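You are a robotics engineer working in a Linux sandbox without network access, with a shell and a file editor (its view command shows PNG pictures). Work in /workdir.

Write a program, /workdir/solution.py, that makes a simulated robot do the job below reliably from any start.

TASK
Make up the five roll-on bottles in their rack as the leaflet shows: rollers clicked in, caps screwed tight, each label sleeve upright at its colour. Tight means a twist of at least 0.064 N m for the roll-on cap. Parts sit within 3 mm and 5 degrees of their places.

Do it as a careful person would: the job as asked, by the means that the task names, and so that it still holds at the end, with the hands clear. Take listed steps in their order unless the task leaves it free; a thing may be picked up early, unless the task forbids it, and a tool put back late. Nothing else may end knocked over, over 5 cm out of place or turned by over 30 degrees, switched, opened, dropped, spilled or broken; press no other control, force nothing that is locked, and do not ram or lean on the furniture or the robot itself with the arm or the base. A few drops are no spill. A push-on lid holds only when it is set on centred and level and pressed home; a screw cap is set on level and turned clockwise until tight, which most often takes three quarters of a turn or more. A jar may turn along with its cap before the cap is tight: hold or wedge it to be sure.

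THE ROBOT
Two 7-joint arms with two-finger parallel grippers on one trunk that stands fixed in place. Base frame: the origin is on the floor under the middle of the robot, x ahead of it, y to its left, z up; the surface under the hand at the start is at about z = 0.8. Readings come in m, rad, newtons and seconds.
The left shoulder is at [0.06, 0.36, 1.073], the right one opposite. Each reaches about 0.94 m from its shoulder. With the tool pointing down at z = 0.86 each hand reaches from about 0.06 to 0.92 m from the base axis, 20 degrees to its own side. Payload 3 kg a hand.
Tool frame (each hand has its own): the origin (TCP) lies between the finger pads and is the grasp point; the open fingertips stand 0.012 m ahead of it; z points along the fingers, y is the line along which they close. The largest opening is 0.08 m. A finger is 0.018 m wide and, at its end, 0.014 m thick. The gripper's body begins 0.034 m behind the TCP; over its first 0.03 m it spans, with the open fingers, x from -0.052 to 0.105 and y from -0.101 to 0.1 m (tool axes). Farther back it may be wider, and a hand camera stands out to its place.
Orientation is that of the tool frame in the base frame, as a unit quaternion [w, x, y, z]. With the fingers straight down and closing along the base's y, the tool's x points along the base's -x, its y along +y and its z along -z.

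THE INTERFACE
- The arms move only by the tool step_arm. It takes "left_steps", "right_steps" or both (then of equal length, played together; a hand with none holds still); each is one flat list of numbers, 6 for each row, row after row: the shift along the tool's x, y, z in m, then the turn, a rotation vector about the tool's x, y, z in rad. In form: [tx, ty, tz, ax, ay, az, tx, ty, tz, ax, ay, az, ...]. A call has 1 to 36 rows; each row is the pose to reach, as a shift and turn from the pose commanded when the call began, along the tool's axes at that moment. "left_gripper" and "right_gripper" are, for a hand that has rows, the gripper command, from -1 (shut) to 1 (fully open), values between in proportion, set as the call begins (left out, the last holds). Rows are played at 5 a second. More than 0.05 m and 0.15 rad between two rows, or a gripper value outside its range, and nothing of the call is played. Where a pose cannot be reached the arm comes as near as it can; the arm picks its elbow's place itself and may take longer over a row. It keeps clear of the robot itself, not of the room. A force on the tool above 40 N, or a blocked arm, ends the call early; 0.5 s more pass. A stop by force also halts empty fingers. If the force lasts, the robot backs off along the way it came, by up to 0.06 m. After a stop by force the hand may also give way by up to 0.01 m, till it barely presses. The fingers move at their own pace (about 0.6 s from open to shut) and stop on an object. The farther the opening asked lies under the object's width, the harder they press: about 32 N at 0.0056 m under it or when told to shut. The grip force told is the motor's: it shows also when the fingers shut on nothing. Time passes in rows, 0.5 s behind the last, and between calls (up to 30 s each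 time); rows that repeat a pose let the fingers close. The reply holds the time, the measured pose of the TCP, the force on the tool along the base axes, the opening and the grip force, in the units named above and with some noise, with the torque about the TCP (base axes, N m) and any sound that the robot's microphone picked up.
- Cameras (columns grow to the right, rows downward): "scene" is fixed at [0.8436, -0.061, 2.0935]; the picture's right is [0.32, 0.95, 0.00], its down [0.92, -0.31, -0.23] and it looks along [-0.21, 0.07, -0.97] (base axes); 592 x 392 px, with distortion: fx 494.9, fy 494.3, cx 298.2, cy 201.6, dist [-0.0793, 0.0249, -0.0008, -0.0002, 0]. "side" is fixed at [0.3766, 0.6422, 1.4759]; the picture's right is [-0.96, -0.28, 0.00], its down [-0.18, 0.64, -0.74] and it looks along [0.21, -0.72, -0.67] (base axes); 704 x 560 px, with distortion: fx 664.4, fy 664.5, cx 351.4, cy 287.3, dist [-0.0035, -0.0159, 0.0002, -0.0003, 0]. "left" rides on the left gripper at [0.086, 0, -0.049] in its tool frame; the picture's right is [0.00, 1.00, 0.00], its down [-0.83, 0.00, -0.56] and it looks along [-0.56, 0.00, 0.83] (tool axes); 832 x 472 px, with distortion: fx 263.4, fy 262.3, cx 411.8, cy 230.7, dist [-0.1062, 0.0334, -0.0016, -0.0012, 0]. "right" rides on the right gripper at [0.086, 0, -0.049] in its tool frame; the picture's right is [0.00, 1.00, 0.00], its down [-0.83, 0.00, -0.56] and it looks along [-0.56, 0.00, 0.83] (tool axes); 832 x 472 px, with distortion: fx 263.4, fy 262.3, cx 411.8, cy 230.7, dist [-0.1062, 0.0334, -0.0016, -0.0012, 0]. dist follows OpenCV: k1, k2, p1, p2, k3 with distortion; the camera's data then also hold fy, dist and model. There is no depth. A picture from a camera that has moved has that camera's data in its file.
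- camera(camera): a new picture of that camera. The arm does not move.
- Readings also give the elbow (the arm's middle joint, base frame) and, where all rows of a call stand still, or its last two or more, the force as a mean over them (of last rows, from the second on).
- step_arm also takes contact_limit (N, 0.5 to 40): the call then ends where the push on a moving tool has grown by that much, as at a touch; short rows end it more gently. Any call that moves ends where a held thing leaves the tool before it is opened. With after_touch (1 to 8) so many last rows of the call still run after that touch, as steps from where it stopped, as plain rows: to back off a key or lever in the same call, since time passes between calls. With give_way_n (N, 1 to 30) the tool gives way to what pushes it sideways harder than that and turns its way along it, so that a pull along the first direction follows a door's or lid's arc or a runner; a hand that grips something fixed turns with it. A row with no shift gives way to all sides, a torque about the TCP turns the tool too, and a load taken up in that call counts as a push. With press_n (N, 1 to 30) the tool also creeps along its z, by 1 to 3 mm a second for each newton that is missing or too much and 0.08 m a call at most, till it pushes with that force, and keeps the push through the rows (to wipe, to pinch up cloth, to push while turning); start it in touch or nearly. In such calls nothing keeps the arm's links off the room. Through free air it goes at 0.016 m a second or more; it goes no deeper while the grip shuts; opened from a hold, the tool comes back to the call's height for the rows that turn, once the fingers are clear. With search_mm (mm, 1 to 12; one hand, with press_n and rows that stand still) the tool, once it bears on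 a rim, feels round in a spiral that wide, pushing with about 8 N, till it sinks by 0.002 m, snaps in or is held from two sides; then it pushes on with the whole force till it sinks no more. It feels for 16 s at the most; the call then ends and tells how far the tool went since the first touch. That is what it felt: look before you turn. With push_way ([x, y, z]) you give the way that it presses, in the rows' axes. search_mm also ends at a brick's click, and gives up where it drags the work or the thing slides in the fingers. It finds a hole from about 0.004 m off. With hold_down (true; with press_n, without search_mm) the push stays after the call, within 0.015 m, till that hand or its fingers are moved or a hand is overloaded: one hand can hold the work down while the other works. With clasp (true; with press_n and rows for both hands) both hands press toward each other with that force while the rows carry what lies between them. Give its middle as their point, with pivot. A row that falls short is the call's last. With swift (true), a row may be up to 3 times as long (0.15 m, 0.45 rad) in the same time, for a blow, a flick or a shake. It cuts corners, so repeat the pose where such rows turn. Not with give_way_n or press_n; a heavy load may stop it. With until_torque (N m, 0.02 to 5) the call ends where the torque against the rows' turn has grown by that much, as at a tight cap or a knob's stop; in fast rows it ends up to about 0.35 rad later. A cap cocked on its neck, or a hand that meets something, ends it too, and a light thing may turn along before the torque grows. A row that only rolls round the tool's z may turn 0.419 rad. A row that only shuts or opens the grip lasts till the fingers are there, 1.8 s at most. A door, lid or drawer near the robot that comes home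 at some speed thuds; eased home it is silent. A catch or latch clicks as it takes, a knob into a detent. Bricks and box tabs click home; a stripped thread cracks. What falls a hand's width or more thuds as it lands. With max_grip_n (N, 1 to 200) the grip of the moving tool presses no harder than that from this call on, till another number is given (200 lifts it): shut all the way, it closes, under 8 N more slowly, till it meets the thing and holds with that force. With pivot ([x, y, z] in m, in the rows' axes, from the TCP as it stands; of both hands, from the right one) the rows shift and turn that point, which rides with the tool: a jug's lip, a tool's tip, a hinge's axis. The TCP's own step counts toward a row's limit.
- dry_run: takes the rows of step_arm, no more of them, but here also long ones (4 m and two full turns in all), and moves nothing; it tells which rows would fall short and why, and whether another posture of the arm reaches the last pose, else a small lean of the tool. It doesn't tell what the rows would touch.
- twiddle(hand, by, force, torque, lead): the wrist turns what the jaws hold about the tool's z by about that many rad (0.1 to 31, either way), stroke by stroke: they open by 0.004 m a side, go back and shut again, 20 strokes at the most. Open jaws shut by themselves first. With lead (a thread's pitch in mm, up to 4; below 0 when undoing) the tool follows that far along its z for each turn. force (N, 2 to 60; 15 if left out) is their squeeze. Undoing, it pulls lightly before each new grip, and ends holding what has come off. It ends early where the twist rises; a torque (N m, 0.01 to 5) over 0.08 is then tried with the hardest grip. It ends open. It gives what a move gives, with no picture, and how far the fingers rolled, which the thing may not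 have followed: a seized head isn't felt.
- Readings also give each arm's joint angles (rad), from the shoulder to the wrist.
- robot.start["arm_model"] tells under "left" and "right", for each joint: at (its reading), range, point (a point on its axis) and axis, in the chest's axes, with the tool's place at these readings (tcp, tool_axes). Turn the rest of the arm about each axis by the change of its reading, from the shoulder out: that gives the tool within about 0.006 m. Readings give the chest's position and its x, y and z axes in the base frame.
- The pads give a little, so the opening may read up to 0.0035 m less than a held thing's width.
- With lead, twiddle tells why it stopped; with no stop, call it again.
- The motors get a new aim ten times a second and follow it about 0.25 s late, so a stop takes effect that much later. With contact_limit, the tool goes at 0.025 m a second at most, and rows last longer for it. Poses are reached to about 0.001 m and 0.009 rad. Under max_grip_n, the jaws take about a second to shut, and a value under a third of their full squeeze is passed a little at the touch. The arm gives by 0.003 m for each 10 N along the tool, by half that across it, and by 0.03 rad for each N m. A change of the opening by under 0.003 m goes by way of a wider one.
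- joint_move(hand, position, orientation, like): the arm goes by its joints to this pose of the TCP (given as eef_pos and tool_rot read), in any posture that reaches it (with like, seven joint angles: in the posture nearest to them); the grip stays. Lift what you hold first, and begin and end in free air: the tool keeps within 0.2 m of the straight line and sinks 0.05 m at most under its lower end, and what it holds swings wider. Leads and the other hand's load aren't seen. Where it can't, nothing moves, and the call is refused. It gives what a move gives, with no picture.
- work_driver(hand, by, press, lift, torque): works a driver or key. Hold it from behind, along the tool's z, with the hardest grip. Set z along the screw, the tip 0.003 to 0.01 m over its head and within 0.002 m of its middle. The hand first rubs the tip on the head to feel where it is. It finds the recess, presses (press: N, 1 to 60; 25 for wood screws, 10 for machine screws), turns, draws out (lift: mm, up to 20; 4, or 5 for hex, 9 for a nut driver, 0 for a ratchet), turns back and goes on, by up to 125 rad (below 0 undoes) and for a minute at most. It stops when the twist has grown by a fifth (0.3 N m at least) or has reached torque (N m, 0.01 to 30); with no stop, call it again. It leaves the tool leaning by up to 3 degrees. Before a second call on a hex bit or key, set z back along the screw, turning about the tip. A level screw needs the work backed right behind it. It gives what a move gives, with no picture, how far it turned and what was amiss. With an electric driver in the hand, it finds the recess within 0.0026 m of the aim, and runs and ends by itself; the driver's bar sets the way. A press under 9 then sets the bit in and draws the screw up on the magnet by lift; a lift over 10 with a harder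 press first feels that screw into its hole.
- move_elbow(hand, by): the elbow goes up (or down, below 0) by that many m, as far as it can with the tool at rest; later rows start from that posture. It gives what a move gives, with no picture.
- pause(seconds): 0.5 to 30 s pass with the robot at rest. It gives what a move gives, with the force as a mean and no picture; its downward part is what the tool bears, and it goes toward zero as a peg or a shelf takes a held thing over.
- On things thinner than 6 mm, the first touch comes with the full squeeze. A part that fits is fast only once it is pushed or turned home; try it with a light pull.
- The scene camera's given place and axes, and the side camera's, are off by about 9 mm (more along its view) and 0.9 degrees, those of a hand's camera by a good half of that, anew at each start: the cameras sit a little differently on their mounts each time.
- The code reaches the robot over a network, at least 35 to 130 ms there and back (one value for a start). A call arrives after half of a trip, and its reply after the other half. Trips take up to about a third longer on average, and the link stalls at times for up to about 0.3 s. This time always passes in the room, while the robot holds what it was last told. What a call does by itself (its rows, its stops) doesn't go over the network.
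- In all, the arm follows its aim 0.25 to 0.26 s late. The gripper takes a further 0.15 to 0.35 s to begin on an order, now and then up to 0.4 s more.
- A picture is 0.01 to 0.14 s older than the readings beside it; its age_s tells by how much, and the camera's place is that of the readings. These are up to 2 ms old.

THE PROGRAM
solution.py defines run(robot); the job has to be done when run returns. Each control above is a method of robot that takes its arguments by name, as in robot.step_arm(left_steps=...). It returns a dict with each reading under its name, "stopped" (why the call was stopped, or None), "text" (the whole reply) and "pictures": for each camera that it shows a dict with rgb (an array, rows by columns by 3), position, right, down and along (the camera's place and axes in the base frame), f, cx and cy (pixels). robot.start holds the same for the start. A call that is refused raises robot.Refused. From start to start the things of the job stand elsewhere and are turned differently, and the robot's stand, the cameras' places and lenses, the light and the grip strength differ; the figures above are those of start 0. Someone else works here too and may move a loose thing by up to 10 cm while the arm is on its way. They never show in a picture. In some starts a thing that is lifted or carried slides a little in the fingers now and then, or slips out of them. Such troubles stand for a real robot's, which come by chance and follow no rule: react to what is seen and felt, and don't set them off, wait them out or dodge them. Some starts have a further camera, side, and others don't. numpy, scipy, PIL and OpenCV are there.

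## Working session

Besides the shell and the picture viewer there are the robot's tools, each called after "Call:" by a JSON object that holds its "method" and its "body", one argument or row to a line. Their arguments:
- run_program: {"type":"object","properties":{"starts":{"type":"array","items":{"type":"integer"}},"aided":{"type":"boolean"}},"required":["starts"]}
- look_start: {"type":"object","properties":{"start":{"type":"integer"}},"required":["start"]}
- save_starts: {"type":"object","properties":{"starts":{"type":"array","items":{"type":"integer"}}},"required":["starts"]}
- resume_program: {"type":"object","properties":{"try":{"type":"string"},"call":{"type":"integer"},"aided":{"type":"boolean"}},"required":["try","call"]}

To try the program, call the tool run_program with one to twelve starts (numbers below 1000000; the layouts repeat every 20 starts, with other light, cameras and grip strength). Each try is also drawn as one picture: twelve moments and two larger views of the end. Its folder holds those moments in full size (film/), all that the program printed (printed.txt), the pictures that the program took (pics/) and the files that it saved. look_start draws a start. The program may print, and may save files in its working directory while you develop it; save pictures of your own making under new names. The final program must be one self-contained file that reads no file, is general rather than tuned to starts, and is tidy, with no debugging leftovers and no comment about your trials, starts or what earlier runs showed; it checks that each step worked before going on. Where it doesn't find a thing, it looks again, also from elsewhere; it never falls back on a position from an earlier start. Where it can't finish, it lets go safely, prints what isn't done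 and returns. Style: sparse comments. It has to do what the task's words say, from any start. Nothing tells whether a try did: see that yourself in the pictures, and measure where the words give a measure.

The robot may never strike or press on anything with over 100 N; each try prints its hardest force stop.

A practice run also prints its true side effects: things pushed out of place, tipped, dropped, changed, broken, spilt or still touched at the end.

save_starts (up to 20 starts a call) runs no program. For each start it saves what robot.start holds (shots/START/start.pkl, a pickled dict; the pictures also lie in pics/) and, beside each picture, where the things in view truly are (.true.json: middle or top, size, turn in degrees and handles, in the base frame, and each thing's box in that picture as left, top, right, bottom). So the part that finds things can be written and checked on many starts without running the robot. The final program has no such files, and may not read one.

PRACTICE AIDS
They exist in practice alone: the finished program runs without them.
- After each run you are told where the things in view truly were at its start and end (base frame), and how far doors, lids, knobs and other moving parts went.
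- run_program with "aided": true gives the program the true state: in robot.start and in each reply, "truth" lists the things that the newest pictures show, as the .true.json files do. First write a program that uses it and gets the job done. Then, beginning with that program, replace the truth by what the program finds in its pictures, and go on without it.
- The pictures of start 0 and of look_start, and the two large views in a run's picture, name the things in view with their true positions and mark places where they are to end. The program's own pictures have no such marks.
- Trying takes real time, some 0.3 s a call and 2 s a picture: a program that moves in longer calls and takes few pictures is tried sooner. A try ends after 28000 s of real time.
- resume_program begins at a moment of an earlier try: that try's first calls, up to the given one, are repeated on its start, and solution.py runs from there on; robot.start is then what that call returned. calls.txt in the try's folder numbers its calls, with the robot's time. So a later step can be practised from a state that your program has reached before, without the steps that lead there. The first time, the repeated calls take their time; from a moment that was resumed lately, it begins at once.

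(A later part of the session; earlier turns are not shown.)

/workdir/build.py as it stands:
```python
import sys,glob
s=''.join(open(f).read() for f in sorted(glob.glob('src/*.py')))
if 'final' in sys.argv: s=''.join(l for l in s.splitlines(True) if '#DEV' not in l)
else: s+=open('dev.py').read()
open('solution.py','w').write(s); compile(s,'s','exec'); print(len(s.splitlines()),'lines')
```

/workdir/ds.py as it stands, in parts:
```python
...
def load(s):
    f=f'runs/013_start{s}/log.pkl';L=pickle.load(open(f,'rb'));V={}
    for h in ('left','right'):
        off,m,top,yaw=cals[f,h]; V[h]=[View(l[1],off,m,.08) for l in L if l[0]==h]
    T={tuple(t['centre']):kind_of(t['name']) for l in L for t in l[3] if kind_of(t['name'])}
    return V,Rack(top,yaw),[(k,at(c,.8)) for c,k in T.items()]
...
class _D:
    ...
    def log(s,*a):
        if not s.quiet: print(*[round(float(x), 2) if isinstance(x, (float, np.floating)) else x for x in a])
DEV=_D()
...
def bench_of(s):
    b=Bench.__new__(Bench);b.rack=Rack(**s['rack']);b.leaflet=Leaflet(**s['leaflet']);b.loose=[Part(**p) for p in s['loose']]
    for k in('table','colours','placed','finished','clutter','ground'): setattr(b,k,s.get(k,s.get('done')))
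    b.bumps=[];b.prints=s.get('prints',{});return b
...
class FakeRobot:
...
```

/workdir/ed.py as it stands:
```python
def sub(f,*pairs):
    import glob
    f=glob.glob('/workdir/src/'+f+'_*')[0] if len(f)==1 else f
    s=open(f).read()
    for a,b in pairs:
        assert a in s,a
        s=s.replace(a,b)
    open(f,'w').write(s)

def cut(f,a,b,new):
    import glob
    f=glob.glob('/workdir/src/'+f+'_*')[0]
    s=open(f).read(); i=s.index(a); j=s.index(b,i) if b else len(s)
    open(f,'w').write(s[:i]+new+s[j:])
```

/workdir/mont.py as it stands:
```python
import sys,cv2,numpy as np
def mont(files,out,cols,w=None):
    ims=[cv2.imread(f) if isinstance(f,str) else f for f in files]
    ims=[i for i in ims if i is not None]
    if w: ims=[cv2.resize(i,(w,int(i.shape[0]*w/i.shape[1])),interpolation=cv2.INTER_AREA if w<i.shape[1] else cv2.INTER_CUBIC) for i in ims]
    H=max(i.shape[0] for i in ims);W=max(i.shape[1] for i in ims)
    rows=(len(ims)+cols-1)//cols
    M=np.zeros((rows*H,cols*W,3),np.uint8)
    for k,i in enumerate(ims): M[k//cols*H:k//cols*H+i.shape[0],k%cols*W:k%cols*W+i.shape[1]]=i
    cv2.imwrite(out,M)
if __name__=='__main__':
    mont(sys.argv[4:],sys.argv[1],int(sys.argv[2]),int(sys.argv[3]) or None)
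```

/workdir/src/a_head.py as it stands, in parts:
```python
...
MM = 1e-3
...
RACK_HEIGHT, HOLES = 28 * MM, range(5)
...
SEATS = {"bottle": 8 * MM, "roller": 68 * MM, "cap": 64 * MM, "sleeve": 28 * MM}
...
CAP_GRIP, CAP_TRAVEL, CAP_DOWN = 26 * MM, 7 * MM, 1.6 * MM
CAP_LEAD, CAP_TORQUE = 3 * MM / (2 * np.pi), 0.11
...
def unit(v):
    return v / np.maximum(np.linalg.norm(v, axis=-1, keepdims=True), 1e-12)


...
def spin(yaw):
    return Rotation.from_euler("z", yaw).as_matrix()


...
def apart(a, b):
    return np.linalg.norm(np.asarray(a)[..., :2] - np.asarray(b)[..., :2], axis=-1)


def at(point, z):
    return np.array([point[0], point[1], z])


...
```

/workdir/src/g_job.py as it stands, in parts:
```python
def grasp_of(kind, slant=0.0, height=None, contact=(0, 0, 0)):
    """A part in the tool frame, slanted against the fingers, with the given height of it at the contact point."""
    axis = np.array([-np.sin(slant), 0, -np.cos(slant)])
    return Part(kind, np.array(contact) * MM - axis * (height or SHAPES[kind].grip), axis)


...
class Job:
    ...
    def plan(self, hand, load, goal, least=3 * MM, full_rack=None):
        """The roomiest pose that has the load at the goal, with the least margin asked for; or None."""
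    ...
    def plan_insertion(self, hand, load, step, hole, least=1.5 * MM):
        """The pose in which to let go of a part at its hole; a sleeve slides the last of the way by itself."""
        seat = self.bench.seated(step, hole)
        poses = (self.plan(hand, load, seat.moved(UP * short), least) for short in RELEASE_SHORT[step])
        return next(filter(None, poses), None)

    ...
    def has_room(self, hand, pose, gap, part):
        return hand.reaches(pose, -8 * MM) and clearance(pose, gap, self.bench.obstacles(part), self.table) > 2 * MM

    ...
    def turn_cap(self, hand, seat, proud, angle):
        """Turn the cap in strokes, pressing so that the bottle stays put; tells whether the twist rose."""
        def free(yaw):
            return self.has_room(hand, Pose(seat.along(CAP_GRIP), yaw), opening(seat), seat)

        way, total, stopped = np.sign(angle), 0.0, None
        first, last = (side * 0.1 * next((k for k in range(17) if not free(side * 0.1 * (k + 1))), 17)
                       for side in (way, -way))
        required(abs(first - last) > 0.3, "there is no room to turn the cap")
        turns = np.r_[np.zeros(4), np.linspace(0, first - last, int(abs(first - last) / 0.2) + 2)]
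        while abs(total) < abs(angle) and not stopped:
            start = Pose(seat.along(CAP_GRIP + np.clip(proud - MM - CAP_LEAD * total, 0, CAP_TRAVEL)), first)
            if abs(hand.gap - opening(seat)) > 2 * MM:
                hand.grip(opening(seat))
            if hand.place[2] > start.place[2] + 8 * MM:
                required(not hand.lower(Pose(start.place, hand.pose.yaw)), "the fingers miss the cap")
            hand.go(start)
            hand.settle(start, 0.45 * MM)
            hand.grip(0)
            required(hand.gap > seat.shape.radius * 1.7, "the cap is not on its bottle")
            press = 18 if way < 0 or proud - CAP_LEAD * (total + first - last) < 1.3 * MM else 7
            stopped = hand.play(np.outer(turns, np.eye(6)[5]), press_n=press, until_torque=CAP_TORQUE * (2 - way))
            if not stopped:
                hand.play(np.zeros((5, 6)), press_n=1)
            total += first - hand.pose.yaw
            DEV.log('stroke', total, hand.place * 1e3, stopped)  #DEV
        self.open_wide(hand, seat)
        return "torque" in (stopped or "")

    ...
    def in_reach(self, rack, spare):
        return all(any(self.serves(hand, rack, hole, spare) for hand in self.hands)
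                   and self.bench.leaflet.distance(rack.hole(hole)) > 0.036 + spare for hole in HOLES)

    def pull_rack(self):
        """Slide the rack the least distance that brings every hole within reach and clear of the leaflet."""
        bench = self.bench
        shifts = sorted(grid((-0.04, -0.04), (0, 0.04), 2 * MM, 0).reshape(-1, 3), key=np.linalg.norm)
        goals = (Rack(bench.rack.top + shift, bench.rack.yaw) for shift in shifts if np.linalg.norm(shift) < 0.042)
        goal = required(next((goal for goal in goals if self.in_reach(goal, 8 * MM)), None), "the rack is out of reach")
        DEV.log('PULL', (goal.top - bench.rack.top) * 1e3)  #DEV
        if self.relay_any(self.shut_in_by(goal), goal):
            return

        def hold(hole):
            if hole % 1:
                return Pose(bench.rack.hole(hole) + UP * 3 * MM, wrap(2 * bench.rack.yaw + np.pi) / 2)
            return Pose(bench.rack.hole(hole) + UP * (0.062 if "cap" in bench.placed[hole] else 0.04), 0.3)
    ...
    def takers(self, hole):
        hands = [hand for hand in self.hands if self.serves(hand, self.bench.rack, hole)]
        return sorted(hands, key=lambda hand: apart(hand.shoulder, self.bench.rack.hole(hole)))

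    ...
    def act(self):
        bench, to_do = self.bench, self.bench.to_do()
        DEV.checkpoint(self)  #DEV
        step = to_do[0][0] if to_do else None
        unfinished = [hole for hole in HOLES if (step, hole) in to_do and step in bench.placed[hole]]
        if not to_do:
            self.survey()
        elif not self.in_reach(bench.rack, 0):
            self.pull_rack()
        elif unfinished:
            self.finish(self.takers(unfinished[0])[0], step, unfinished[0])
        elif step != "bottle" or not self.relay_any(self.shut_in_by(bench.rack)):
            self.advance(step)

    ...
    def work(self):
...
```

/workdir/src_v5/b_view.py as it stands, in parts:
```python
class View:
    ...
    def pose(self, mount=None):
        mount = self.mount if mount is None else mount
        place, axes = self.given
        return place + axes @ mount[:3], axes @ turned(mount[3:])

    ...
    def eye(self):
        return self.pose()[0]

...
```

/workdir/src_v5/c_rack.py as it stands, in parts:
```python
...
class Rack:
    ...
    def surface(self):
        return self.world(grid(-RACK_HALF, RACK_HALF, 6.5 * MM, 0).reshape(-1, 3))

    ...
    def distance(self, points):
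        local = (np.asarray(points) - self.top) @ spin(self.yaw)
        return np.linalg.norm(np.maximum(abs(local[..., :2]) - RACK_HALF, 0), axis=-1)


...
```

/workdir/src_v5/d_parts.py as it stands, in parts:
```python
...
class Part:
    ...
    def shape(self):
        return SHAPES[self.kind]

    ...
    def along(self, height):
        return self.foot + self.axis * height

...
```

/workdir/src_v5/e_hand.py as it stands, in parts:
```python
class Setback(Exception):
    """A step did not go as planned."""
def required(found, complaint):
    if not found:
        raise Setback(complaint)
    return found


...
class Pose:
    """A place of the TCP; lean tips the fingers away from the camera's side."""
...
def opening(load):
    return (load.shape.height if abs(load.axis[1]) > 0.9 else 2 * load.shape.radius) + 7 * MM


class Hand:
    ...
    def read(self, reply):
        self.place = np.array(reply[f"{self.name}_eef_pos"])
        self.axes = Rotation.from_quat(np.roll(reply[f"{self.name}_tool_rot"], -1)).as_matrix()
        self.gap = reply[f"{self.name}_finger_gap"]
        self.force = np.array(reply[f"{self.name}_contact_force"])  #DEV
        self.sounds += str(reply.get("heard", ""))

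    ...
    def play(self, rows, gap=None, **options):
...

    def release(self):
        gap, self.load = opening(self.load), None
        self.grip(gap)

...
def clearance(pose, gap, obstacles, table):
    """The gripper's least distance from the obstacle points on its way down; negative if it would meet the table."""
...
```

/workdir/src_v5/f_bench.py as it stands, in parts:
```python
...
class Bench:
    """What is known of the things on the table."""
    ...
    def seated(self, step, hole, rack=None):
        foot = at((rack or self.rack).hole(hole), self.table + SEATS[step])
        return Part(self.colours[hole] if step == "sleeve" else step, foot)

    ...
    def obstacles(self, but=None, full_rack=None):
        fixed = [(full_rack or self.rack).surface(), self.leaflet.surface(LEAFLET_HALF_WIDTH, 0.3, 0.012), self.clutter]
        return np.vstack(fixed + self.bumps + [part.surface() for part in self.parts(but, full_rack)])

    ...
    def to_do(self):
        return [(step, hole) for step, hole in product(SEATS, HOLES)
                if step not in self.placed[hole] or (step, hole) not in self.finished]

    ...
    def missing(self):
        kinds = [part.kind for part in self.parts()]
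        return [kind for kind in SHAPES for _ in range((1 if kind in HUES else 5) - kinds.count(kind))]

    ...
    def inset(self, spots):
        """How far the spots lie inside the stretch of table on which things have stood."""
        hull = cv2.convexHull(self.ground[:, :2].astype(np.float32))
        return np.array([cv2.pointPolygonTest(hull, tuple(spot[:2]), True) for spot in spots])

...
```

```bash
cd /workdir; python - <<'E'
exec(open('ed.py').read())
sub('e',("""    def release(self):
""",'''    def twist(self, angle, step, press, torque):
        """Turn clockwise while pressing down; tells whether the twist reached the torque."""
        turns = np.r_[np.zeros(4), np.linspace(0, angle, int(abs(angle) / step) + 2)]
        stopped = self.play(np.outer(turns, np.eye(6)[5]), press_n=press, until_torque=torque)
        if not stopped:
            self.play(np.zeros((5, 6)), press_n=1)
        return stopped

    def release(self):
'''.replace("tells whether the twist reached the torque","tells why the hand stopped early, if it did")))
sub('g',
("""        turns = np.r_[np.zeros(4), np.linspace(0, first - last, int(abs(first - last) / 0.2) + 2)]
""",""),
("""            stopped = hand.play(np.outer(turns, np.eye(6)[5]), press_n=press, until_torque=CAP_TORQUE * (2 - way))
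            if not stopped:
                hand.play(np.zeros((5, 6)), press_n=1)
""","""            stopped = hand.twist(first - last, 0.2, press, CAP_TORQUE * (2 - way))
            if way > 0 and "torque" in (stopped or ""):
                stopped = hand.twist(np.clip(hand.pose.yaw - last, 0.1, 0.4), 0.05, 22, 1.15 * CAP_TORQUE)
"""))
E
cat > plansim.py <<'E'
import sys,copy
exec(open('ds.py').read())
DEV.quiet=True;DEV.checkpoint=lambda j:None
def first_state(run):
    f=open(glob.glob(f'runs/{run}')[0]+'/log.pkl','rb')
    while True:
        r=pickle.load(f)
        if r[0]=='state': return r[2]
RUNS={0:'016_start20',1:'021_start21',2:'023_start22',3:'020_start23',4:'023_start64',5:'023_start45',6:'016_start46',7:'023_start27',8:'023_start28',9:'021_start49',10:'021_start50',11:'020_start31',12:'016_start52',13:'023_start33',14:'020_start34',15:'016_start35',16:'020_start36',17:'023_start37',18:'021_start38',19:'023_start39'}
class Sim(Job):
    def note(s,*a): s.trace.append(' '.join(map(str,a)))
    def travel(s,hand,goal,gap=None):
        s.active=hand;hand.place,hand.axes=goal.place,goal.axes
    def rise(s,hand): pass
    def survey(s): s.just_surveyed=True
    def park(s,h): pass
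    def pick(s,hand,part,load):
        s.just_surveyed=False
        s.travel(hand,required(s.plan(hand,load,part,0),'no room to grip'))
        s.picks+=1
        if s.picks in s.moves and shove(s.bench,part,s.rng): s.note('moved',part.kind,part.foot);raise Setback('moved')
        hand.load=load;s.bench.loose.remove(part)
    def set_down(s,hand,goal):
        required(s.plan(hand,hand.load,goal,MM),'no room to set down');hand.load=None;s.bench.loose.append(goal);s.relays+=1;s.note('relay',goal.kind,goal.foot)
    def insert(s,hand,step,hole): s.travel(hand,required(s.plan_insertion(hand,hand.load,step,hole),f'no room to put in {step} {hole}'))
    def finish(s,hand,step,hole,just_placed=False):
        if step=='cap':
            seat=s.bench.seated(step,hole)
            free=lambda y:s.has_room(hand,Pose(seat.along(CAP_GRIP),y),opening(seat),seat)
            r=sum(next((k for k in range(17) if not free(d*.1*(k+1))),17) for d in (1,-1));s.range=min(s.range,r)
            required(r>3,'no room to turn')
            s.bench.rack=Rack(s.bench.rack.top+unit(at(seat.foot-hand.shoulder,0))*.9*MM,s.bench.rack.yaw)
        s.bench.finished.add((step,hole))
    def pull_rack(s):
        r=s.bench.rack;Job.pull_rack(s)
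        if s.bench.rack is not r: s.note('pull',(s.bench.rack.top-r.top)*1e3,sum(map(len,s.bench.placed)));s.pulls.append((int(apart(s.bench.rack.top,r.top)*1e3),sum(map(len,s.bench.placed))))
Hand.play=lambda s,*a,**k:None
Hand.go=Hand.settle=Hand.look=lambda s,*a,**k:None
Bench.find_rack=lambda s,v:True
def fits(b,p,gap):
    return b.rack.distance(p.foot)>p.shape.radius+gap and b.leaflet.distance(p.foot)>.04 and (not len(b.clutter) or apart(b.clutter,p.foot).min()>p.shape.radius-MM) and all(apart(o.foot,p.foot)>o.shape.radius+p.shape.radius+gap for o in b.loose if o is not p)
def shove(b,p,rng):
    old=p.foot
    for _ in range(100):
        p.foot=old+spin(rng.uniform(0,7))[:,0]*rng.uniform(.04,.1)
        if fits(b,p,GAP) and b.inset([p.foot])[0]>-.04:
            b.ground=np.vstack([b.ground,p.surface()]);return True
    p.foot=old
GAP=8*MM
def make(seed,shuffle):
    rng=np.random.default_rng(seed);b=bench_of(first_state(RUNS[seed%20]));b.placed=[[] for _ in HOLES];b.finished=set()
    for kind in b.missing():
        p=Part(kind,b.loose[0].foot);b.loose.append(p);shove(b,p,rng)
    if shuffle:
        for p in b.loose*2:
            old=p.foot
            for _ in range(50):
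                p.foot=old+at(rng.uniform(-.06,.06,2),0)
                if fits(b,p,18*MM) and b.inset([p.foot])[0]>0: break
            else: p.foot=old
    j=Sim(FakeRobot());j.bench=b;j.trace=[];j.rng=rng;j.picks=j.relays=0;j.range=99;j.pulls=[];j.moves=set(rng.integers(1,21,2)) if shuffle else ()
    return j
def trial(seed,shuffle=True):
    import io,contextlib
    j=make(seed,shuffle);o=io.StringIO();t=time.time()
    spare=max([s for s in range(-30,30) if j.in_reach(j.bench.rack,s*MM)],default=-99)
    with contextlib.redirect_stdout(o): j.work()
    out=[l for l in o.getvalue().split('\n') if l and 'moved' not in l and 'All five' not in l]
    print(seed,'FAIL' if j.bench.to_do() else 'ok','spare',spare,'relays',j.relays,'range',j.range,'pulls',j.pulls,'%.0fs'%(time.time()-t),dict(Counter(x[:60] for x in out)) or '',flush=True)
    return j
if len(sys.argv)>2:
    for seed in range(int(sys.argv[1]),int(sys.argv[2])): trial(seed,seed>=20)
E
python - 0 20 < plansim.py
```

```text
0 ok spare 29 relays 0 range 29 pulls [] 3s 
1 ok spare 27 relays 0 range 29 pulls [] 3s 
2 ok spare 3 relays 0 range 15 pulls [(10, 15)] 3s 
3 ok spare -21 relays 3 range 30 pulls [(29, 0)] 8s 
4 ok spare -8 relays 4 range 22 pulls [(15, 0)] 11s 
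5 ok spare 20 relays 0 range 20 pulls [] 3s 
6 ok spare 28 relays 0 range 28 pulls [] 3s 
7 ok spare 9 relays 1 range 16 pulls [] 4s 
8 ok spare 8 relays 1 range 15 pulls [] 5s 
9 ok spare -16 relays 2 range 30 pulls [(24, 0)] 7s 
10 ok spare -10 relays 1 range 24 pulls [(17, 0)] 11s 
11 ok spare 6 relays 0 range 15 pulls [] 3s 
12 ok spare 5 relays 0 range 15 pulls [] 2s 
13 ok spare 15 relays 0 range 19 pulls [] 5s 
14 ok spare 28 relays 0 range 28 pulls [] 3s 
15 ok spare 21 relays 0 range 25 pulls [] 2s 
16 ok spare -11 relays 2 range 30 pulls [(18, 0)] 7s 
17 ok spare -16 relays 5 range 30 pulls [(24, 0)] 8s 
18 ok spare -16 relays 5 range 30 pulls [(24, 0)] 10s 
19 ok spare 26 relays 1 range 29 pulls [] 13s 
```

```bash
cd /workdir && (python - 20 120 < plansim.py > tmp/ps1.txt 2>&1 &) ; python - <<'E'
exec(open('plansim.py').read())
for seed in (2,12):
  for dx in range(0,16,2):
    j=make(seed,False);b=j.bench;b.loose=[];b.rack=Rack(b.rack.top+[dx*MM,0,0],b.rack.yaw);o=[]
    for k,step in enumerate(SEATS):
        r=[]
        for hole in HOLES:
            b.placed=[list(SEATS)[:k+(h!=hole)] for h in HOLES];hand=j.takers(hole)[0];seat=b.seated(step,hole)
            p=j.plan_insertion(hand,grasp_of(seat.kind),step,hole)
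            r.append(clearance(p,opening(seat),b.obstacles(seat),j.table)*1e3 if p else -1)
            if step=='cap':
                free=lambda y:j.has_room(hand,Pose(seat.along(CAP_GRIP),y),opening(seat),seat)
                o.append(sum(next((k for k in range(17) if not free(d*.1*(k+1))),17) for d in (1,-1)))
        o.append('%s %.1f'%(step,min(r)))
    print(seed,'dist %.1f'%(min(b.leaflet.distance(b.rack.hole(h)) for h in HOLES)*1e3),o)
E
```

```text
2 dist 39.9 ['bottle 6.0', 'roller 14.8', 20, 19, 17, 16, 15, 'cap 10.8', 'sleeve 4.8']
2 dist 37.9 ['bottle 6.0', 'roller 14.8', 19, 18, 17, 15, 15, 'cap 10.7', 'sleeve 3.3']
2 dist 35.9 ['bottle 5.8', 'roller 14.8', 18, 17, 16, 14, 14, 'cap 8.8', 'sleeve 3.3']
2 dist 33.9 ['bottle 4.0', 'roller 14.8', 18, 17, 15, 14, 13, 'cap 8.4', 'sleeve 3.3']
2 dist 31.9 ['bottle 2.6', 'roller 14.8', 17, 15, 14, 13, 13, 'cap 8.4', 'sleeve 3.3']
2 dist 29.9 ['bottle 2.6', 'roller 14.8', 15, 14, 13, 13, 11, 'cap 8.4', 'sleeve 3.3']
2 dist 27.9 ['bottle 2.6', 'roller 14.8', 15, 13, 13, 12, 11, 'cap 8.4', 'sleeve 2.5']
2 dist 25.9 ['bottle 2.6', 'roller 14.8', 15, 13, 13, 11, 10, 'cap 6.8', 'sleeve 3.3']
12 dist 41.6 ['bottle 6.8', 'roller 14.8', 15, 16, 18, 19, 21, 'cap 10.0', 'sleeve 6.0']
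12 dist 39.6 ['bottle 5.5', 'roller 14.8', 15, 15, 17, 18, 19, 'cap 10.0', 'sleeve 6.0']
12 dist 37.6 ['bottle 4.4', 'roller 14.8', 14, 15, 16, 18, 19, 'cap 10.0', 'sleeve 6.0']
12 dist 35.6 ['bottle 4.4', 'roller 14.8', 14, 15, 15, 17, 19, 'cap 10.0', 'sleeve 5.4']
12 dist 33.6 ['bottle 4.4', 'roller 14.8', 13, 15, 15, 17, 17, 'cap 10.0', 'sleeve 4.2']
12 dist 31.6 ['bottle 3.4', 'roller 14.8', 12, 13, 14, 15, 17, 'cap 6.8', 'sleeve 2.6']
12 dist 29.7 ['bottle 1.7', 'roller 14.8', 11, 12, 13, 14, 16, 'cap 6.8', 'sleeve 1.8']
12 dist 27.7 ['bottle 1.7', 'roller 14.8', 11, 12, 12, 13, 15, 'cap 6.8', 'sleeve 1.8']
```

```bash
cd /workdir && python - <<'E'
exec(open('ed.py').read())
sub('g',("> 0.036 + spare","> 0.03 + spare"),("self.in_reach(goal, 8 * MM)","self.in_reach(goal, 0.01)"),
("elif not self.in_reach(bench.rack, 0):","elif not self.in_reach(bench.rack, 0 if any(bench.placed) else 6 * MM):"))
E
python - 120 170 < plansim.py > tmp/ps2.txt; cat tmp/ps1.txt tmp/ps2.txt | awk '{n++} /FAIL|\{/{print} END{print n}'
```

```text
101
```

```bash
cd /workdir && python - 170 230 < plansim.py > tmp/ps3.txt; cat tmp/ps?.txt | awk '{n++} /FAIL|\{/{print} END{print n}'; cat tmp/ps[23].txt | awk '{print $6}' | sort -n | uniq -c;  cat tmp/ps[23].txt | awk '{print $8}' | sort -n | head -3; grep -E ', [1-9][0-9]*\)' tmp/ps[23].txt
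```

```text
210
     50 0
     28 1
     13 2
      8 3
      6 4
      3 5
      2 6
15
15
15
```

```bash
cd /workdir && python - <<'E'
exec(open('ed.py').read())
sub('plansim.py',("GAP=8*MM","GAP=3*MM"),("b.inset([p.foot])[0]>-.04","b.inset([p.foot])[0]>-.1 and p.foot[0]>b.clutter[:,0].min()-.02"),
("    j=Sim(FakeRobot())","""    if shuffle and seed%3==0:
        for _ in range(200):
            r=Rack(b.rack.top+spin(rng.uniform(0,7))[:,0]*rng.uniform(.04,.1),b.rack.yaw)
            if all(r.distance(p.foot)>p.shape.radius+GAP for p in b.loose) and min(b.leaflet.distance(q) for q in r.surface())>3*MM:
                b.rack=r;b.ground=np.vstack([b.ground,r.surface()]);break
    j=Sim(FakeRobot())"""))
E
(nice python - 300 500 < plansim.py > tmp/ps4.txt 2>&1 &); python build.py
```

```text
1551 lines
```

Call:
{"method": "run_program", "body": {
  "starts": [70,71,72,73,74,75,76,77,78,79],
  "aided": true
}}

```text
start 70: the program ran to its end; ended at 1213 s after 678 calls; force stops 0; side effects: none; picture: runs/028_start70/film.png
truly, at the start (base frame, m): bottle rack middle [0.775, 0.052, 0.814], turned -94.0 degrees; roll-on bottle middle [0.633, 0.305, 0.834], turned -106.0 degrees; purple label sleeve middle [0.669, -0.022, 0.813], turned -89.0 degrees; roll-on bottle middle [0.639, 0.255, 0.834], turned -120.0 degrees; green label sleeve middle [0.698, 0.166, 0.813], turned 166.0 degrees; roll-on bottle middle [0.663, 0.364, 0.834], turned 118.0 degrees; yellow label sleeve middle [0.682, -0.075, 0.813], turned -103.0 degrees; roll-on bottle middle [0.805, 0.229, 0.834], turned -13.0 degrees; pink label sleeve middle [0.659, 0.028, 0.813], turned -101.0 degrees; roll-on bottle middle [0.701, 0.287, 0.834], turned 41.0 degrees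; blue label sleeve middle [0.688, 0.096, 0.813], turned -91.0 degrees; roller insert middle [0.763, 0.282, 0.812], turned -18.0 degrees; roll-on cap middle [0.596, -0.098, 0.816], turned -123.0 degrees; roller insert middle [0.635, 0.11, 0.812], turned 114.0 degrees; roll-on cap middle [0.674, -0.259, 0.816], turned -47.0 degrees; roller insert middle [0.567, 0.175, 0.812], turned 24.0 degrees
truly, at the end (base frame, m): bottle rack middle [0.759, 0.06, 0.814], turned -95.0 degrees; roll-on bottle middle [0.762, 0.01, 0.842], turned -42.0 degrees; purple label sleeve middle [0.775, 0.159, 0.841], turned -5.0 degrees; roll-on bottle middle [0.758, -0.04, 0.842], turned -118.0 degrees; green label sleeve middle [0.771, 0.109, 0.841], turned -146.0 degrees; roll-on bottle middle [0.771, 0.109, 0.842], turned 155.0 degrees; yellow label sleeve middle [0.767, 0.061, 0.841], turned -50.0 degrees; roll-on bottle middle [0.775, 0.159, 0.842], turned -19.0 degrees; pink label sleeve middle [0.762, 0.01, 0.841], turned -47.0 degrees; roll-on bottle middle [0.767, 0.06, 0.842], turned 50.0 degrees; blue label sleeve middle [0.759, -0.04, 0.841], turned -37.0 degrees; roller insert middle [0.775, 0.159, 0.88], turned -6.0 degrees; roll-on cap middle [0.775, 0.159, 0.88], turned -129.0 degrees; roller insert middle [0.771, 0.109, 0.88], turned 110.0 degrees; roll-on cap middle [0.762, 0.01, 0.88], turned -62.0 degrees; roller insert middle [0.767, 0.06, 0.88], turned -2.0 degrees
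All five bottles are made up.

start 71: the program ran to its end; ended at 1302 s after 754 calls; force stops 0; side effects: none; picture: runs/028_start71/film.png
truly, at the start (base frame, m): bottle rack middle [0.728, 0.1, 0.814], turned -90.0 degrees; roll-on bottle middle [0.662, 0.146, 0.834], turned 160.0 degrees; purple label sleeve middle [0.632, 0.029, 0.813], turned -112.0 degrees; roll-on bottle middle [0.564, 0.255, 0.834], turned 104.0 degrees; green label sleeve middle [0.636, 0.21, 0.813], turned -112.0 degrees; roll-on bottle middle [0.74, 0.334, 0.834], turned 94.0 degrees; yellow label sleeve middle [0.636, -0.025, 0.813], turned -89.0 degrees; roll-on bottle middle [0.636, 0.301, 0.834], turned -55.0 degrees; pink label sleeve middle [0.627, 0.08, 0.813], turned -91.0 degrees; roll-on bottle middle [0.653, 0.394, 0.834], turned 7.0 degrees; blue label sleeve middle [0.611, 0.139, 0.813], turned 61.0 degrees; roller insert middle [0.582, 0.313, 0.812], turned -136.0 degrees; roll-on cap middle [0.584, -0.044, 0.816], turned -63.0 degrees; roller insert middle [0.523, 0.288, 0.812], turned 176.0 degrees; roll-on cap middle [0.661, -0.317, 0.816], turned 165.0 degrees; roller insert middle [0.513, 0.12, 0.812], turned -121.0 degrees
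truly, at the end (base frame, m): bottle rack middle [0.73, 0.099, 0.814], turned -90.0 degrees; roll-on bottle middle [0.738, -0.001, 0.842], turned 112.0 degrees; purple label sleeve middle [0.739, 0.198, 0.841], turned -114.0 degrees; roll-on bottle middle [0.738, 0.049, 0.842], turned 46.0 degrees; green label sleeve middle [0.738, 0.149, 0.841], turned -77.0 degrees; roll-on bottle middle [0.738, 0.199, 0.842], turned 68.0 degrees; yellow label sleeve middle [0.739, 0.099, 0.841], turned -131.0 degrees; roll-on bottle middle [0.738, 0.099, 0.842], turned -126.0 degrees; pink label sleeve middle [0.738, 0.049, 0.841], turned -127.0 degrees; roll-on bottle middle [0.738, 0.149, 0.842], turned -56.0 degrees; blue label sleeve middle [0.737, -0.001, 0.841], turned 37.0 degrees; roller insert middle [0.738, 0.199, 0.88], turned -162.0 degrees; roll-on cap middle [0.738, 0.149, 0.88], turned -132.0 degrees; roller insert middle [0.738, 0.149, 0.88], turned 149.0 degrees; roll-on cap middle [0.738, -0.001, 0.88], turned 124.0 degrees; roller insert middle [0.738, 0.099, 0.88], turned -157.0 degrees
All five bottles are made up.

start 72: the program ran to its end; ended at 1325 s after 754 calls; force stops 0; side effects: none; picture: runs/028_start72/film.png
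truly, at the start (base frame, m): bottle rack middle [0.728, 0.067, 0.814], turned -90.0 degrees; roll-on bottle middle [0.628, 0.358, 0.834], turned -5.0 degrees; purple label sleeve middle [0.613, -0.031, 0.813], turned -31.0 degrees; roll-on bottle middle [0.686, 0.375, 0.834], turned -103.0 degrees; green label sleeve middle [0.595, 0.226, 0.813], turned 27.0 degrees; roll-on bottle middle [0.655, 0.156, 0.834], turned 172.0 degrees; yellow label sleeve middle [0.652, -0.108, 0.813], turned -65.0 degrees; roll-on bottle middle [0.703, 0.248, 0.834], turned -81.0 degrees; pink label sleeve middle [0.653, 0.029, 0.813], turned -115.0 degrees; roll-on bottle middle [0.592, 0.313, 0.834], turned -119.0 degrees; blue label sleeve middle [0.625, 0.087, 0.813], turned -42.0 degrees; roller insert middle [0.513, -0.039, 0.812], turned 59.0 degrees; roll-on cap middle [0.569, -0.221, 0.816], turned 105.0 degrees; roller insert middle [0.678, -0.162, 0.812], turned -87.0 degrees; roll-on cap middle [0.645, -0.364, 0.816], turned 0.0 degrees; roller insert middle [0.568, -0.059, 0.812], turned 19.0 degrees
truly, at the end (base frame, m): bottle rack middle [0.73, 0.066, 0.814], turned -90.0 degrees; roll-on bottle middle [0.738, 0.117, 0.842], turned 9.0 degrees; purple label sleeve middle [0.737, 0.167, 0.841], turned 2.0 degrees; roll-on bottle middle [0.738, 0.167, 0.842], turned -145.0 degrees; green label sleeve middle [0.738, 0.117, 0.841], turned 62.0 degrees; roll-on bottle middle [0.739, -0.033, 0.842], turned -171.0 degrees; yellow label sleeve middle [0.739, 0.067, 0.841], turned -29.0 degrees; roll-on bottle middle [0.738, 0.067, 0.842], turned -58.0 degrees; pink label sleeve middle [0.739, 0.017, 0.841], turned -73.0 degrees; roll-on bottle middle [0.739, 0.017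, 0.842], turned -106.0 degrees; blue label sleeve middle [0.739, -0.033, 0.841], turned -78.0 degrees; roller insert middle [0.738, 0.117, 0.88], turned 38.0 degrees; roll-on cap middle [0.738, 0.167, 0.88], turned 62.0 degrees; roller insert middle [0.739, 0.017, 0.88], turned -104.0 degrees; roll-on cap middle [0.739, -0.033, 0.881], turned -16.0 degrees; roller insert middle [0.738, 0.067, 0.88], turned 72.0 degrees
All five bottles are made up.

start 73: the program ran to its end; ended at 1351 s after 741 calls; force stops 0; side effects: none; picture: runs/028_start73/film.png
truly, at the start (base frame, m): bottle rack middle [0.732, 0.056, 0.814], turned -87.0 degrees; roll-on bottle middle [0.541, 0.197, 0.834], turned 115.0 degrees; purple label sleeve middle [0.638, 0.0, 0.813], turned -89.0 degrees; roll-on bottle middle [0.533, 0.318, 0.834], turned 141.0 degrees; green label sleeve middle [0.655, 0.178, 0.813], turned -91.0 degrees; roll-on bottle middle [0.55, 0.255, 0.834], turned 127.0 degrees; yellow label sleeve middle [0.627, -0.071, 0.813], turned -100.0 degrees; roll-on bottle middle [0.726, 0.23, 0.834], turned -21.0 degrees; pink label sleeve middle [0.658, 0.048, 0.813], turned -92.0 degrees; roll-on bottle middle [0.669, 0.286, 0.834], turned 58.0 degrees; blue label sleeve middle [0.635, 0.118, 0.813], turned -76.0 degrees; roller insert middle [0.595, 0.076, 0.812], turned 30.0 degrees; roll-on cap middle [0.581, -0.243, 0.816], turned -85.0 degrees; roller insert middle [0.645, -0.241, 0.812], turned 74.0 degrees; roll-on cap middle [0.602, -0.328, 0.816], turned -34.0 degrees; roller insert middle [0.756, -0.118, 0.812], turned -90.0 degrees
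truly, at the end (base frame, m): bottle rack middle [0.735, 0.055, 0.814], turned -88.0 degrees; roll-on bottle middle [0.747, -0.044, 0.842], turned 80.0 degrees; purple label sleeve middle [0.737, 0.156, 0.841], turned -155.0 degrees; roll-on bottle middle [0.743, 0.055, 0.842], turned 81.0 degrees; green label sleeve middle [0.741, 0.106, 0.841], turned -133.0 degrees; roll-on bottle middle [0.745, 0.006, 0.842], turned 71.0 degrees; yellow label sleeve middle [0.743, 0.055, 0.841], turned -142.0 degrees; roll-on bottle middle [0.738, 0.156, 0.842], turned -44.0 degrees; pink label sleeve middle [0.745, 0.006, 0.841], turned -127.0 degrees; roll-on bottle middle [0.741, 0.106, 0.842], turned -12.0 degrees; blue label sleeve middle [0.747, -0.044, 0.841], turned -117.0 degrees; roller insert middle [0.741, 0.106, 0.88], turned 3.0 degrees; roll-on cap middle [0.743, 0.055, 0.88], turned -145.0 degrees; roller insert middle [0.745, 0.006, 0.88], turned 53.0 degrees; roll-on cap middle [0.747, -0.044, 0.88], turned -46.0 degrees; roller insert middle [0.747, -0.044, 0.88], turned -77.0 degrees
Setback: the roller is not between the fingers.
All five bottles are made up.

start 74: the program ran to its end; ended at 1331 s after 731 calls; force stops 0; side effects: none; picture: runs/028_start74/film.png
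truly, at the start (base frame, m): bottle rack middle [0.716, 0.116, 0.814], turned -88.0 degrees; roll-on bottle middle [0.631, 0.377, 0.834], turned -67.0 degrees; purple label sleeve middle [0.619, 0.069, 0.813], turned -142.0 degrees; roll-on bottle middle [0.545, 0.348, 0.834], turned -76.0 degrees; green label sleeve middle [0.64, 0.26, 0.813], turned 155.0 degrees; roll-on bottle middle [0.593, 0.32, 0.834], turned 67.0 degrees; yellow label sleeve middle [0.676, -0.101, 0.813], turned 148.0 degrees; roll-on bottle middle [0.707, 0.291, 0.834], turned 108.0 degrees; pink label sleeve middle [0.644, 0.128, 0.813], turned -76.0 degrees; roll-on bottle middle [0.713, 0.373, 0.834], turned 53.0 degrees; blue label sleeve middle [0.643, 0.191, 0.813], turned -151.0 degrees; roller insert middle [0.762, 0.307, 0.812], turned 41.0 degrees; roll-on cap middle [0.53, -0.085, 0.816], turned -93.0 degrees; roller insert middle [0.617, 0.011, 0.812], turned -68.0 degrees; roll-on cap middle [0.611, -0.305, 0.816], turned -119.0 degrees; roller insert middle [0.609, 0.435, 0.812], turned -24.0 degrees
truly, at the end (base frame, m): bottle rack middle [0.721, 0.117, 0.814], turned -90.0 degrees; roll-on bottle middle [0.729, 0.167, 0.842], turned -124.0 degrees; purple label sleeve middle [0.729, 0.217, 0.841], turned 158.0 degrees; roll-on bottle middle [0.73, 0.017, 0.842], turned -161.0 degrees; green label sleeve middle [0.73, 0.166, 0.841], turned 95.0 degrees; roll-on bottle middle [0.729, 0.067, 0.842], turned 95.0 degrees; yellow label sleeve middle [0.73, 0.117, 0.841], turned 93.0 degrees; roll-on bottle middle [0.73, 0.117, 0.842], turned 80.0 degrees; pink label sleeve middle [0.729, 0.067, 0.841], turned -130.0 degrees; roll-on bottle middle [0.729, 0.217, 0.842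], turned 28.0 degrees; blue label sleeve middle [0.73, 0.017, 0.841], turned 161.0 degrees; roller insert middle [0.729, 0.217, 0.88], turned 10.0 degrees; roll-on cap middle [0.729, 0.217, 0.88], turned -118.0 degrees; roller insert middle [0.729, 0.067, 0.88], turned -81.0 degrees; roll-on cap middle [0.729, 0.067, 0.881], turned -88.0 degrees; roller insert middle [0.73, 0.017, 0.88], turned -24.0 degrees
Setback: the bottle is not in the fingers.
Setback: the roller is not in the fingers.
All five bottles are made up.

start 75: the program ran to its end; ended at 1183 s after 663 calls; force stops 0; side effects: none; picture: runs/028_start75/film.png
truly, at the start (base frame, m): bottle rack middle [0.728, 0.041, 0.814], turned 94.0 degrees; roll-on bottle middle [0.523, 0.168, 0.834], turned -144.0 degrees; purple label sleeve middle [0.636, -0.054, 0.813], turned -98.0 degrees; roll-on bottle middle [0.559, 0.32, 0.834], turned 160.0 degrees; green label sleeve middle [0.628, 0.213, 0.813], turned -18.0 degrees; roll-on bottle middle [0.705, 0.273, 0.834], turned 115.0 degrees; yellow label sleeve middle [0.651, -0.13, 0.813], turned -88.0 degrees; roll-on bottle middle [0.632, 0.149, 0.834], turned -177.0 degrees; pink label sleeve middle [0.624, 0.024, 0.813], turned -105.0 degrees; roll-on bottle middle [0.544, 0.226, 0.834], turned 155.0 degrees; blue label sleeve middle [0.647, 0.084, 0.813], turned 67.0 degrees; roller insert middle [0.592, -0.109, 0.812], turned 13.0 degrees; roll-on cap middle [0.558, -0.214, 0.816], turned 75.0 degrees; roller insert middle [0.603, -0.194, 0.812], turned 100.0 degrees; roll-on cap middle [0.631, -0.343, 0.816], turned 145.0 degrees; roller insert middle [0.511, 0.066, 0.812], turned 129.0 degrees
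truly, at the end (base frame, m): bottle rack middle [0.729, 0.042, 0.814], turned 94.0 degrees; roll-on bottle middle [0.728, -0.058, 0.842], turned 170.0 degrees; purple label sleeve middle [0.728, -0.058, 0.841], turned -146.0 degrees; roll-on bottle middle [0.718, 0.091, 0.842], turned 95.0 degrees; green label sleeve middle [0.724, -0.008, 0.841], turned -66.0 degrees; roll-on bottle middle [0.715, 0.141, 0.842], turned 105.0 degrees; yellow label sleeve middle [0.721, 0.041, 0.841], turned -142.0 degrees; roll-on bottle middle [0.721, 0.041, 0.842], turned 123.0 degrees; pink label sleeve middle [0.717, 0.091, 0.841], turned -160.0 degrees; roll-on bottle middle [0.725, -0.009, 0.842], turned 102.0 degrees; blue label sleeve middle [0.715, 0.141, 0.841], turned 11.0 degrees; roller insert middle [0.721, 0.041, 0.88], turned 7.0 degrees; roll-on cap middle [0.715, 0.141, 0.88], turned 65.0 degrees; roller insert middle [0.725, -0.009, 0.88], turned 89.0 degrees; roll-on cap middle [0.728, -0.058, 0.88], turned 134.0 degrees; roller insert middle [0.718, 0.091, 0.88], turned 100.0 degrees
All five bottles are made up.

start 76: the program ran to its end; ended at 1328 s after 634 calls; force stops 0; side effects: none; picture: runs/028_start76/film.png
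truly, at the start (base frame, m): bottle rack middle [0.782, 0.111, 0.814], turned -93.0 degrees; roll-on bottle middle [0.636, 0.246, 0.834], turned 13.0 degrees; purple label sleeve middle [0.662, 0.028, 0.813], turned -150.0 degrees; roll-on bottle middle [0.688, 0.427, 0.834], turned -51.0 degrees; green label sleeve middle [0.743, 0.293, 0.813], turned -82.0 degrees; roll-on bottle middle [0.693, 0.277, 0.834], turned 29.0 degrees; yellow label sleeve middle [0.66, -0.037, 0.813], turned -93.0 degrees; roll-on bottle middle [0.795, 0.284, 0.834], turned -34.0 degrees; pink label sleeve middle [0.708, 0.22, 0.813], turned -68.0 degrees; roll-on bottle middle [0.68, 0.362, 0.834], turned 179.0 degrees; blue label sleeve middle [0.698, 0.106, 0.813], turned -61.0 degrees; roller insert middle [0.59, 0.304, 0.812], turned -30.0 degrees; roll-on cap middle [0.62, -0.098, 0.816], turned -56.0 degrees; roller insert middle [0.748, 0.346, 0.812], turned 80.0 degrees; roll-on cap middle [0.637, -0.169, 0.816], turned -106.0 degrees; roller insert middle [0.706, -0.268, 0.812], turned 123.0 degrees
truly, at the end (base frame, m): bottle rack middle [0.763, 0.119, 0.814], turned -92.0 degrees; roll-on bottle middle [0.767, 0.019, 0.842], turned -28.0 degrees; purple label sleeve middle [0.662, 0.028, 0.813], turned -150.0 degrees; roll-on bottle middle [0.774, 0.218, 0.842], turned -81.0 degrees; green label sleeve middle [0.743, 0.293, 0.813], turned -82.0 degrees; roll-on bottle middle [0.769, 0.069, 0.842], turned 71.0 degrees; yellow label sleeve middle [0.66, -0.037, 0.813], turned -93.0 degrees; roll-on bottle middle [0.595, 0.231, 0.812], turned -67.0 degrees; pink label sleeve middle [0.708, 0.165, 0.813], turned -21.0 degrees; roll-on bottle middle [0.771, 0.119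, 0.842], turned -138.0 degrees; blue label sleeve middle [0.698, 0.106, 0.813], turned -61.0 degrees; roller insert middle [0.63, 0.246, 0.812], turned -67.0 degrees; roll-on cap middle [0.774, 0.218, 0.88], turned -85.0 degrees; roller insert middle [0.774, 0.218, 0.88], turned 15.0 degrees; roll-on cap middle [0.63, 0.246, 0.812], turned -67.0 degrees; roller insert middle [0.767, 0.019, 0.88], turned 117.0 degrees
Setback: the pink sleeve is not between the fingers.
Setback: the spot is not free.
Setback: the cap does not look right.
Setback: nothing bears the cap.
Setback: something is in the left hand's way.
Setback: something is in the way at the cap.
Setback: the bottle is not where it was seen.
Setback: a bottle is missing.
Setback: a bottle is missing.
Not done: bottle at green, roller at green, cap at green, cap at yellow, cap at pink, cap at blue, sleeve at purple, sleeve at green, sleeve at yellow, sleeve at pink, sleeve at blue

start 77: the program ran to its end; ended at 1384 s after 764 calls; force stops 0; side effects: none; picture: runs/028_start77/film.png
truly, at the start (base frame, m): bottle rack middle [0.778, 0.05, 0.814], turned -90.0 degrees; roll-on bottle middle [0.66, 0.35, 0.834], turned -4.0 degrees; purple label sleeve middle [0.715, -0.047, 0.813], turned 92.0 degrees; roll-on bottle middle [0.589, 0.241, 0.834], turned -37.0 degrees; green label sleeve middle [0.719, 0.283, 0.813], turned -109.0 degrees; roll-on bottle middle [0.649, 0.28, 0.834], turned -110.0 degrees; yellow label sleeve middle [0.722, -0.123, 0.813], turned -81.0 degrees; roll-on bottle middle [0.785, 0.21, 0.834], turned -85.0 degrees; pink label sleeve middle [0.665, 0.036, 0.813], turned -167.0 degrees; roll-on bottle middle [0.745, 0.362, 0.834], turned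 123.0 degrees; blue label sleeve middle [0.71, 0.173, 0.813], turned 162.0 degrees; roller insert middle [0.667, -0.119, 0.812], turned -101.0 degrees; roll-on cap middle [0.665, -0.204, 0.816], turned 118.0 degrees; roller insert middle [0.563, -0.048, 0.812], turned -122.0 degrees; roll-on cap middle [0.655, -0.322, 0.816], turned 155.0 degrees; roller insert middle [0.766, 0.291, 0.812], turned 142.0 degrees
truly, at the end (base frame, m): bottle rack middle [0.761, 0.038, 0.814], turned -90.0 degrees; roll-on bottle middle [0.769, 0.087, 0.842], turned -63.0 degrees; purple label sleeve middle [0.769, 0.137, 0.841], turned 158.0 degrees; roll-on bottle middle [0.769, -0.062, 0.842], turned -60.0 degrees; green label sleeve middle [0.769, 0.087, 0.841], turned -139.0 degrees; roll-on bottle middle [0.769, -0.012, 0.842], turned -173.0 degrees; yellow label sleeve middle [0.77, 0.037, 0.841], turned -171.0 degrees; roll-on bottle middle [0.77, 0.037, 0.842], turned -168.0 degrees; pink label sleeve middle [0.769, -0.012, 0.841], turned 133.0 degrees; roll-on bottle middle [0.769, 0.138, 0.842], turned 113.0 degrees; blue label sleeve middle [0.769, -0.062, 0.841], turned 47.0 degrees; roller insert middle [0.77, 0.037, 0.88], turned -124.0 degrees; roll-on cap middle [0.769, 0.087, 0.88], turned 60.0 degrees; roller insert middle [0.769, -0.012, 0.88], turned -143.0 degrees; roll-on cap middle [0.769, -0.062, 0.88], turned 132.0 degrees; roller insert middle [0.769, 0.138, 0.88], turned 131.0 degrees
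All five bottles are made up.

start 78: the program ran to its end; ended at 1437 s after 809 calls; force stops 0; side effects: none; picture: runs/028_start78/film.png
truly, at the start (base frame, m): bottle rack middle [0.778, 0.0, 0.814], turned -90.0 degrees; roll-on bottle middle [0.621, 0.162, 0.834], turned -70.0 degrees; purple label sleeve middle [0.671, -0.066, 0.813], turned -65.0 degrees; roll-on bottle middle [0.67, 0.183, 0.834], turned -78.0 degrees; green label sleeve middle [0.694, 0.118, 0.813], turned -172.0 degrees; roll-on bottle middle [0.691, 0.314, 0.834], turned 40.0 degrees; yellow label sleeve middle [0.703, -0.142, 0.813], turned -90.0 degrees; roll-on bottle middle [0.739, 0.199, 0.834], turned 160.0 degrees; pink label sleeve middle [0.702, 0.007, 0.813], turned -77.0 degrees; roll-on bottle middle [0.809, 0.255, 0.834], turned 5.0 degrees; blue label sleeve middle [0.707, 0.061, 0.813], turned -81.0 degrees; roller insert middle [0.591, -0.188, 0.812], turned 65.0 degrees; roll-on cap middle [0.652, -0.239, 0.816], turned -89.0 degrees; roller insert middle [0.736, 0.304, 0.812], turned -96.0 degrees; roll-on cap middle [0.618, -0.339, 0.816], turned 155.0 degrees; roller insert middle [0.626, 0.207, 0.812], turned -77.0 degrees
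truly, at the end (base frame, m): bottle rack middle [0.757, -0.009, 0.814], turned -90.0 degrees; roll-on bottle middle [0.765, -0.109, 0.842], turned -89.0 degrees; purple label sleeve middle [0.765, 0.091, 0.841], turned -125.0 degrees; roll-on bottle middle [0.765, -0.059, 0.842], turned -152.0 degrees; green label sleeve middle [0.765, 0.041, 0.841], turned 115.0 degrees; roll-on bottle middle [0.765, 0.041, 0.842], turned -17.0 degrees; yellow label sleeve middle [0.765, -0.008, 0.841], turned 175.0 degrees; roll-on bottle middle [0.765, -0.009, 0.842], turned 100.0 degrees; pink label sleeve middle [0.765, -0.059, 0.841], turned -16.0 degrees; roll-on bottle middle [0.765, 0.091, 0.842], turned -12.0 degrees; blue label sleeve middle [0.765, -0.109, 0.841], turned -108.0 degrees; roller insert middle [0.765, -0.009, 0.88], turned 35.0 degrees; roll-on cap middle [0.765, 0.091, 0.88], turned -108.0 degrees; roller insert middle [0.765, 0.091, 0.88], turned -114.0 degrees; roll-on cap middle [0.765, -0.059, 0.88], turned -176.0 degrees; roller insert middle [0.765, 0.041, 0.88], turned -91.0 degrees
All five bottles are made up.

start 79: the program ran to its end; ended at 1397 s after 795 calls; force stops 0; side effects: none; picture: runs/028_start79/film.png
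truly, at the start (base frame, m): bottle rack middle [0.728, 0.1, 0.814], turned -90.0 degrees; roll-on bottle middle [0.623, 0.282, 0.834], turned -88.0 degrees; purple label sleeve middle [0.642, 0.048, 0.813], turned -84.0 degrees; roll-on bottle middle [0.554, 0.354, 0.834], turned 149.0 degrees; green label sleeve middle [0.656, 0.222, 0.813], turned 106.0 degrees; roll-on bottle middle [0.755, 0.298, 0.834], turned 13.0 degrees; yellow label sleeve middle [0.677, -0.086, 0.813], turned -105.0 degrees; roll-on bottle middle [0.65, 0.337, 0.834], turned -125.0 degrees; pink label sleeve middle [0.636, 0.103, 0.813], turned -87.0 degrees; roll-on bottle middle [0.686, 0.39, 0.834], turned 136.0 degrees; blue label sleeve middle [0.606, 0.184, 0.813], turned -80.0 degrees; roller insert middle [0.511, 0.026, 0.812], turned 91.0 degrees; roll-on cap middle [0.549, -0.07, 0.816], turned -33.0 degrees; roller insert middle [0.547, 0.295, 0.812], turned 180.0 degrees; roll-on cap middle [0.608, -0.069, 0.816], turned -20.0 degrees; roller insert middle [0.545, -0.163, 0.812], turned -1.0 degrees
truly, at the end (base frame, m): bottle rack middle [0.731, 0.096, 0.814], turned -91.0 degrees; roll-on bottle middle [0.738, -0.004, 0.842], turned -155.0 degrees; purple label sleeve middle [0.741, 0.197, 0.841], turned -95.0 degrees; roll-on bottle middle [0.738, 0.046, 0.842], turned 98.0 degrees; green label sleeve middle [0.74, 0.146, 0.841], turned 150.0 degrees; roll-on bottle middle [0.74, 0.146, 0.842], turned -59.0 degrees; yellow label sleeve middle [0.74, 0.097, 0.841], turned -57.0 degrees; roll-on bottle middle [0.74, 0.097, 0.842], turned -173.0 degrees; pink label sleeve middle [0.738, 0.046, 0.841], turned -131.0 degrees; roll-on bottle middle [0.741, 0.196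, 0.842], turned 165.0 degrees; blue label sleeve middle [0.738, -0.003, 0.841], turned -128.0 degrees; roller insert middle [0.738, 0.046, 0.88], turned 82.0 degrees; roll-on cap middle [0.74, 0.146, 0.88], turned 9.0 degrees; roller insert middle [0.74, 0.146, 0.88], turned 161.0 degrees; roll-on cap middle [0.741, 0.196, 0.88], turned 25.0 degrees; roller insert middle [0.738, -0.004, 0.88], turned -45.0 degrees
Setback: something is in the way at the roller.
Setback: something is in the way at the roller.
Setback: something is in the way at the roller.
Setback: the cap is not between the fingers.
All five bottles are made up.
```

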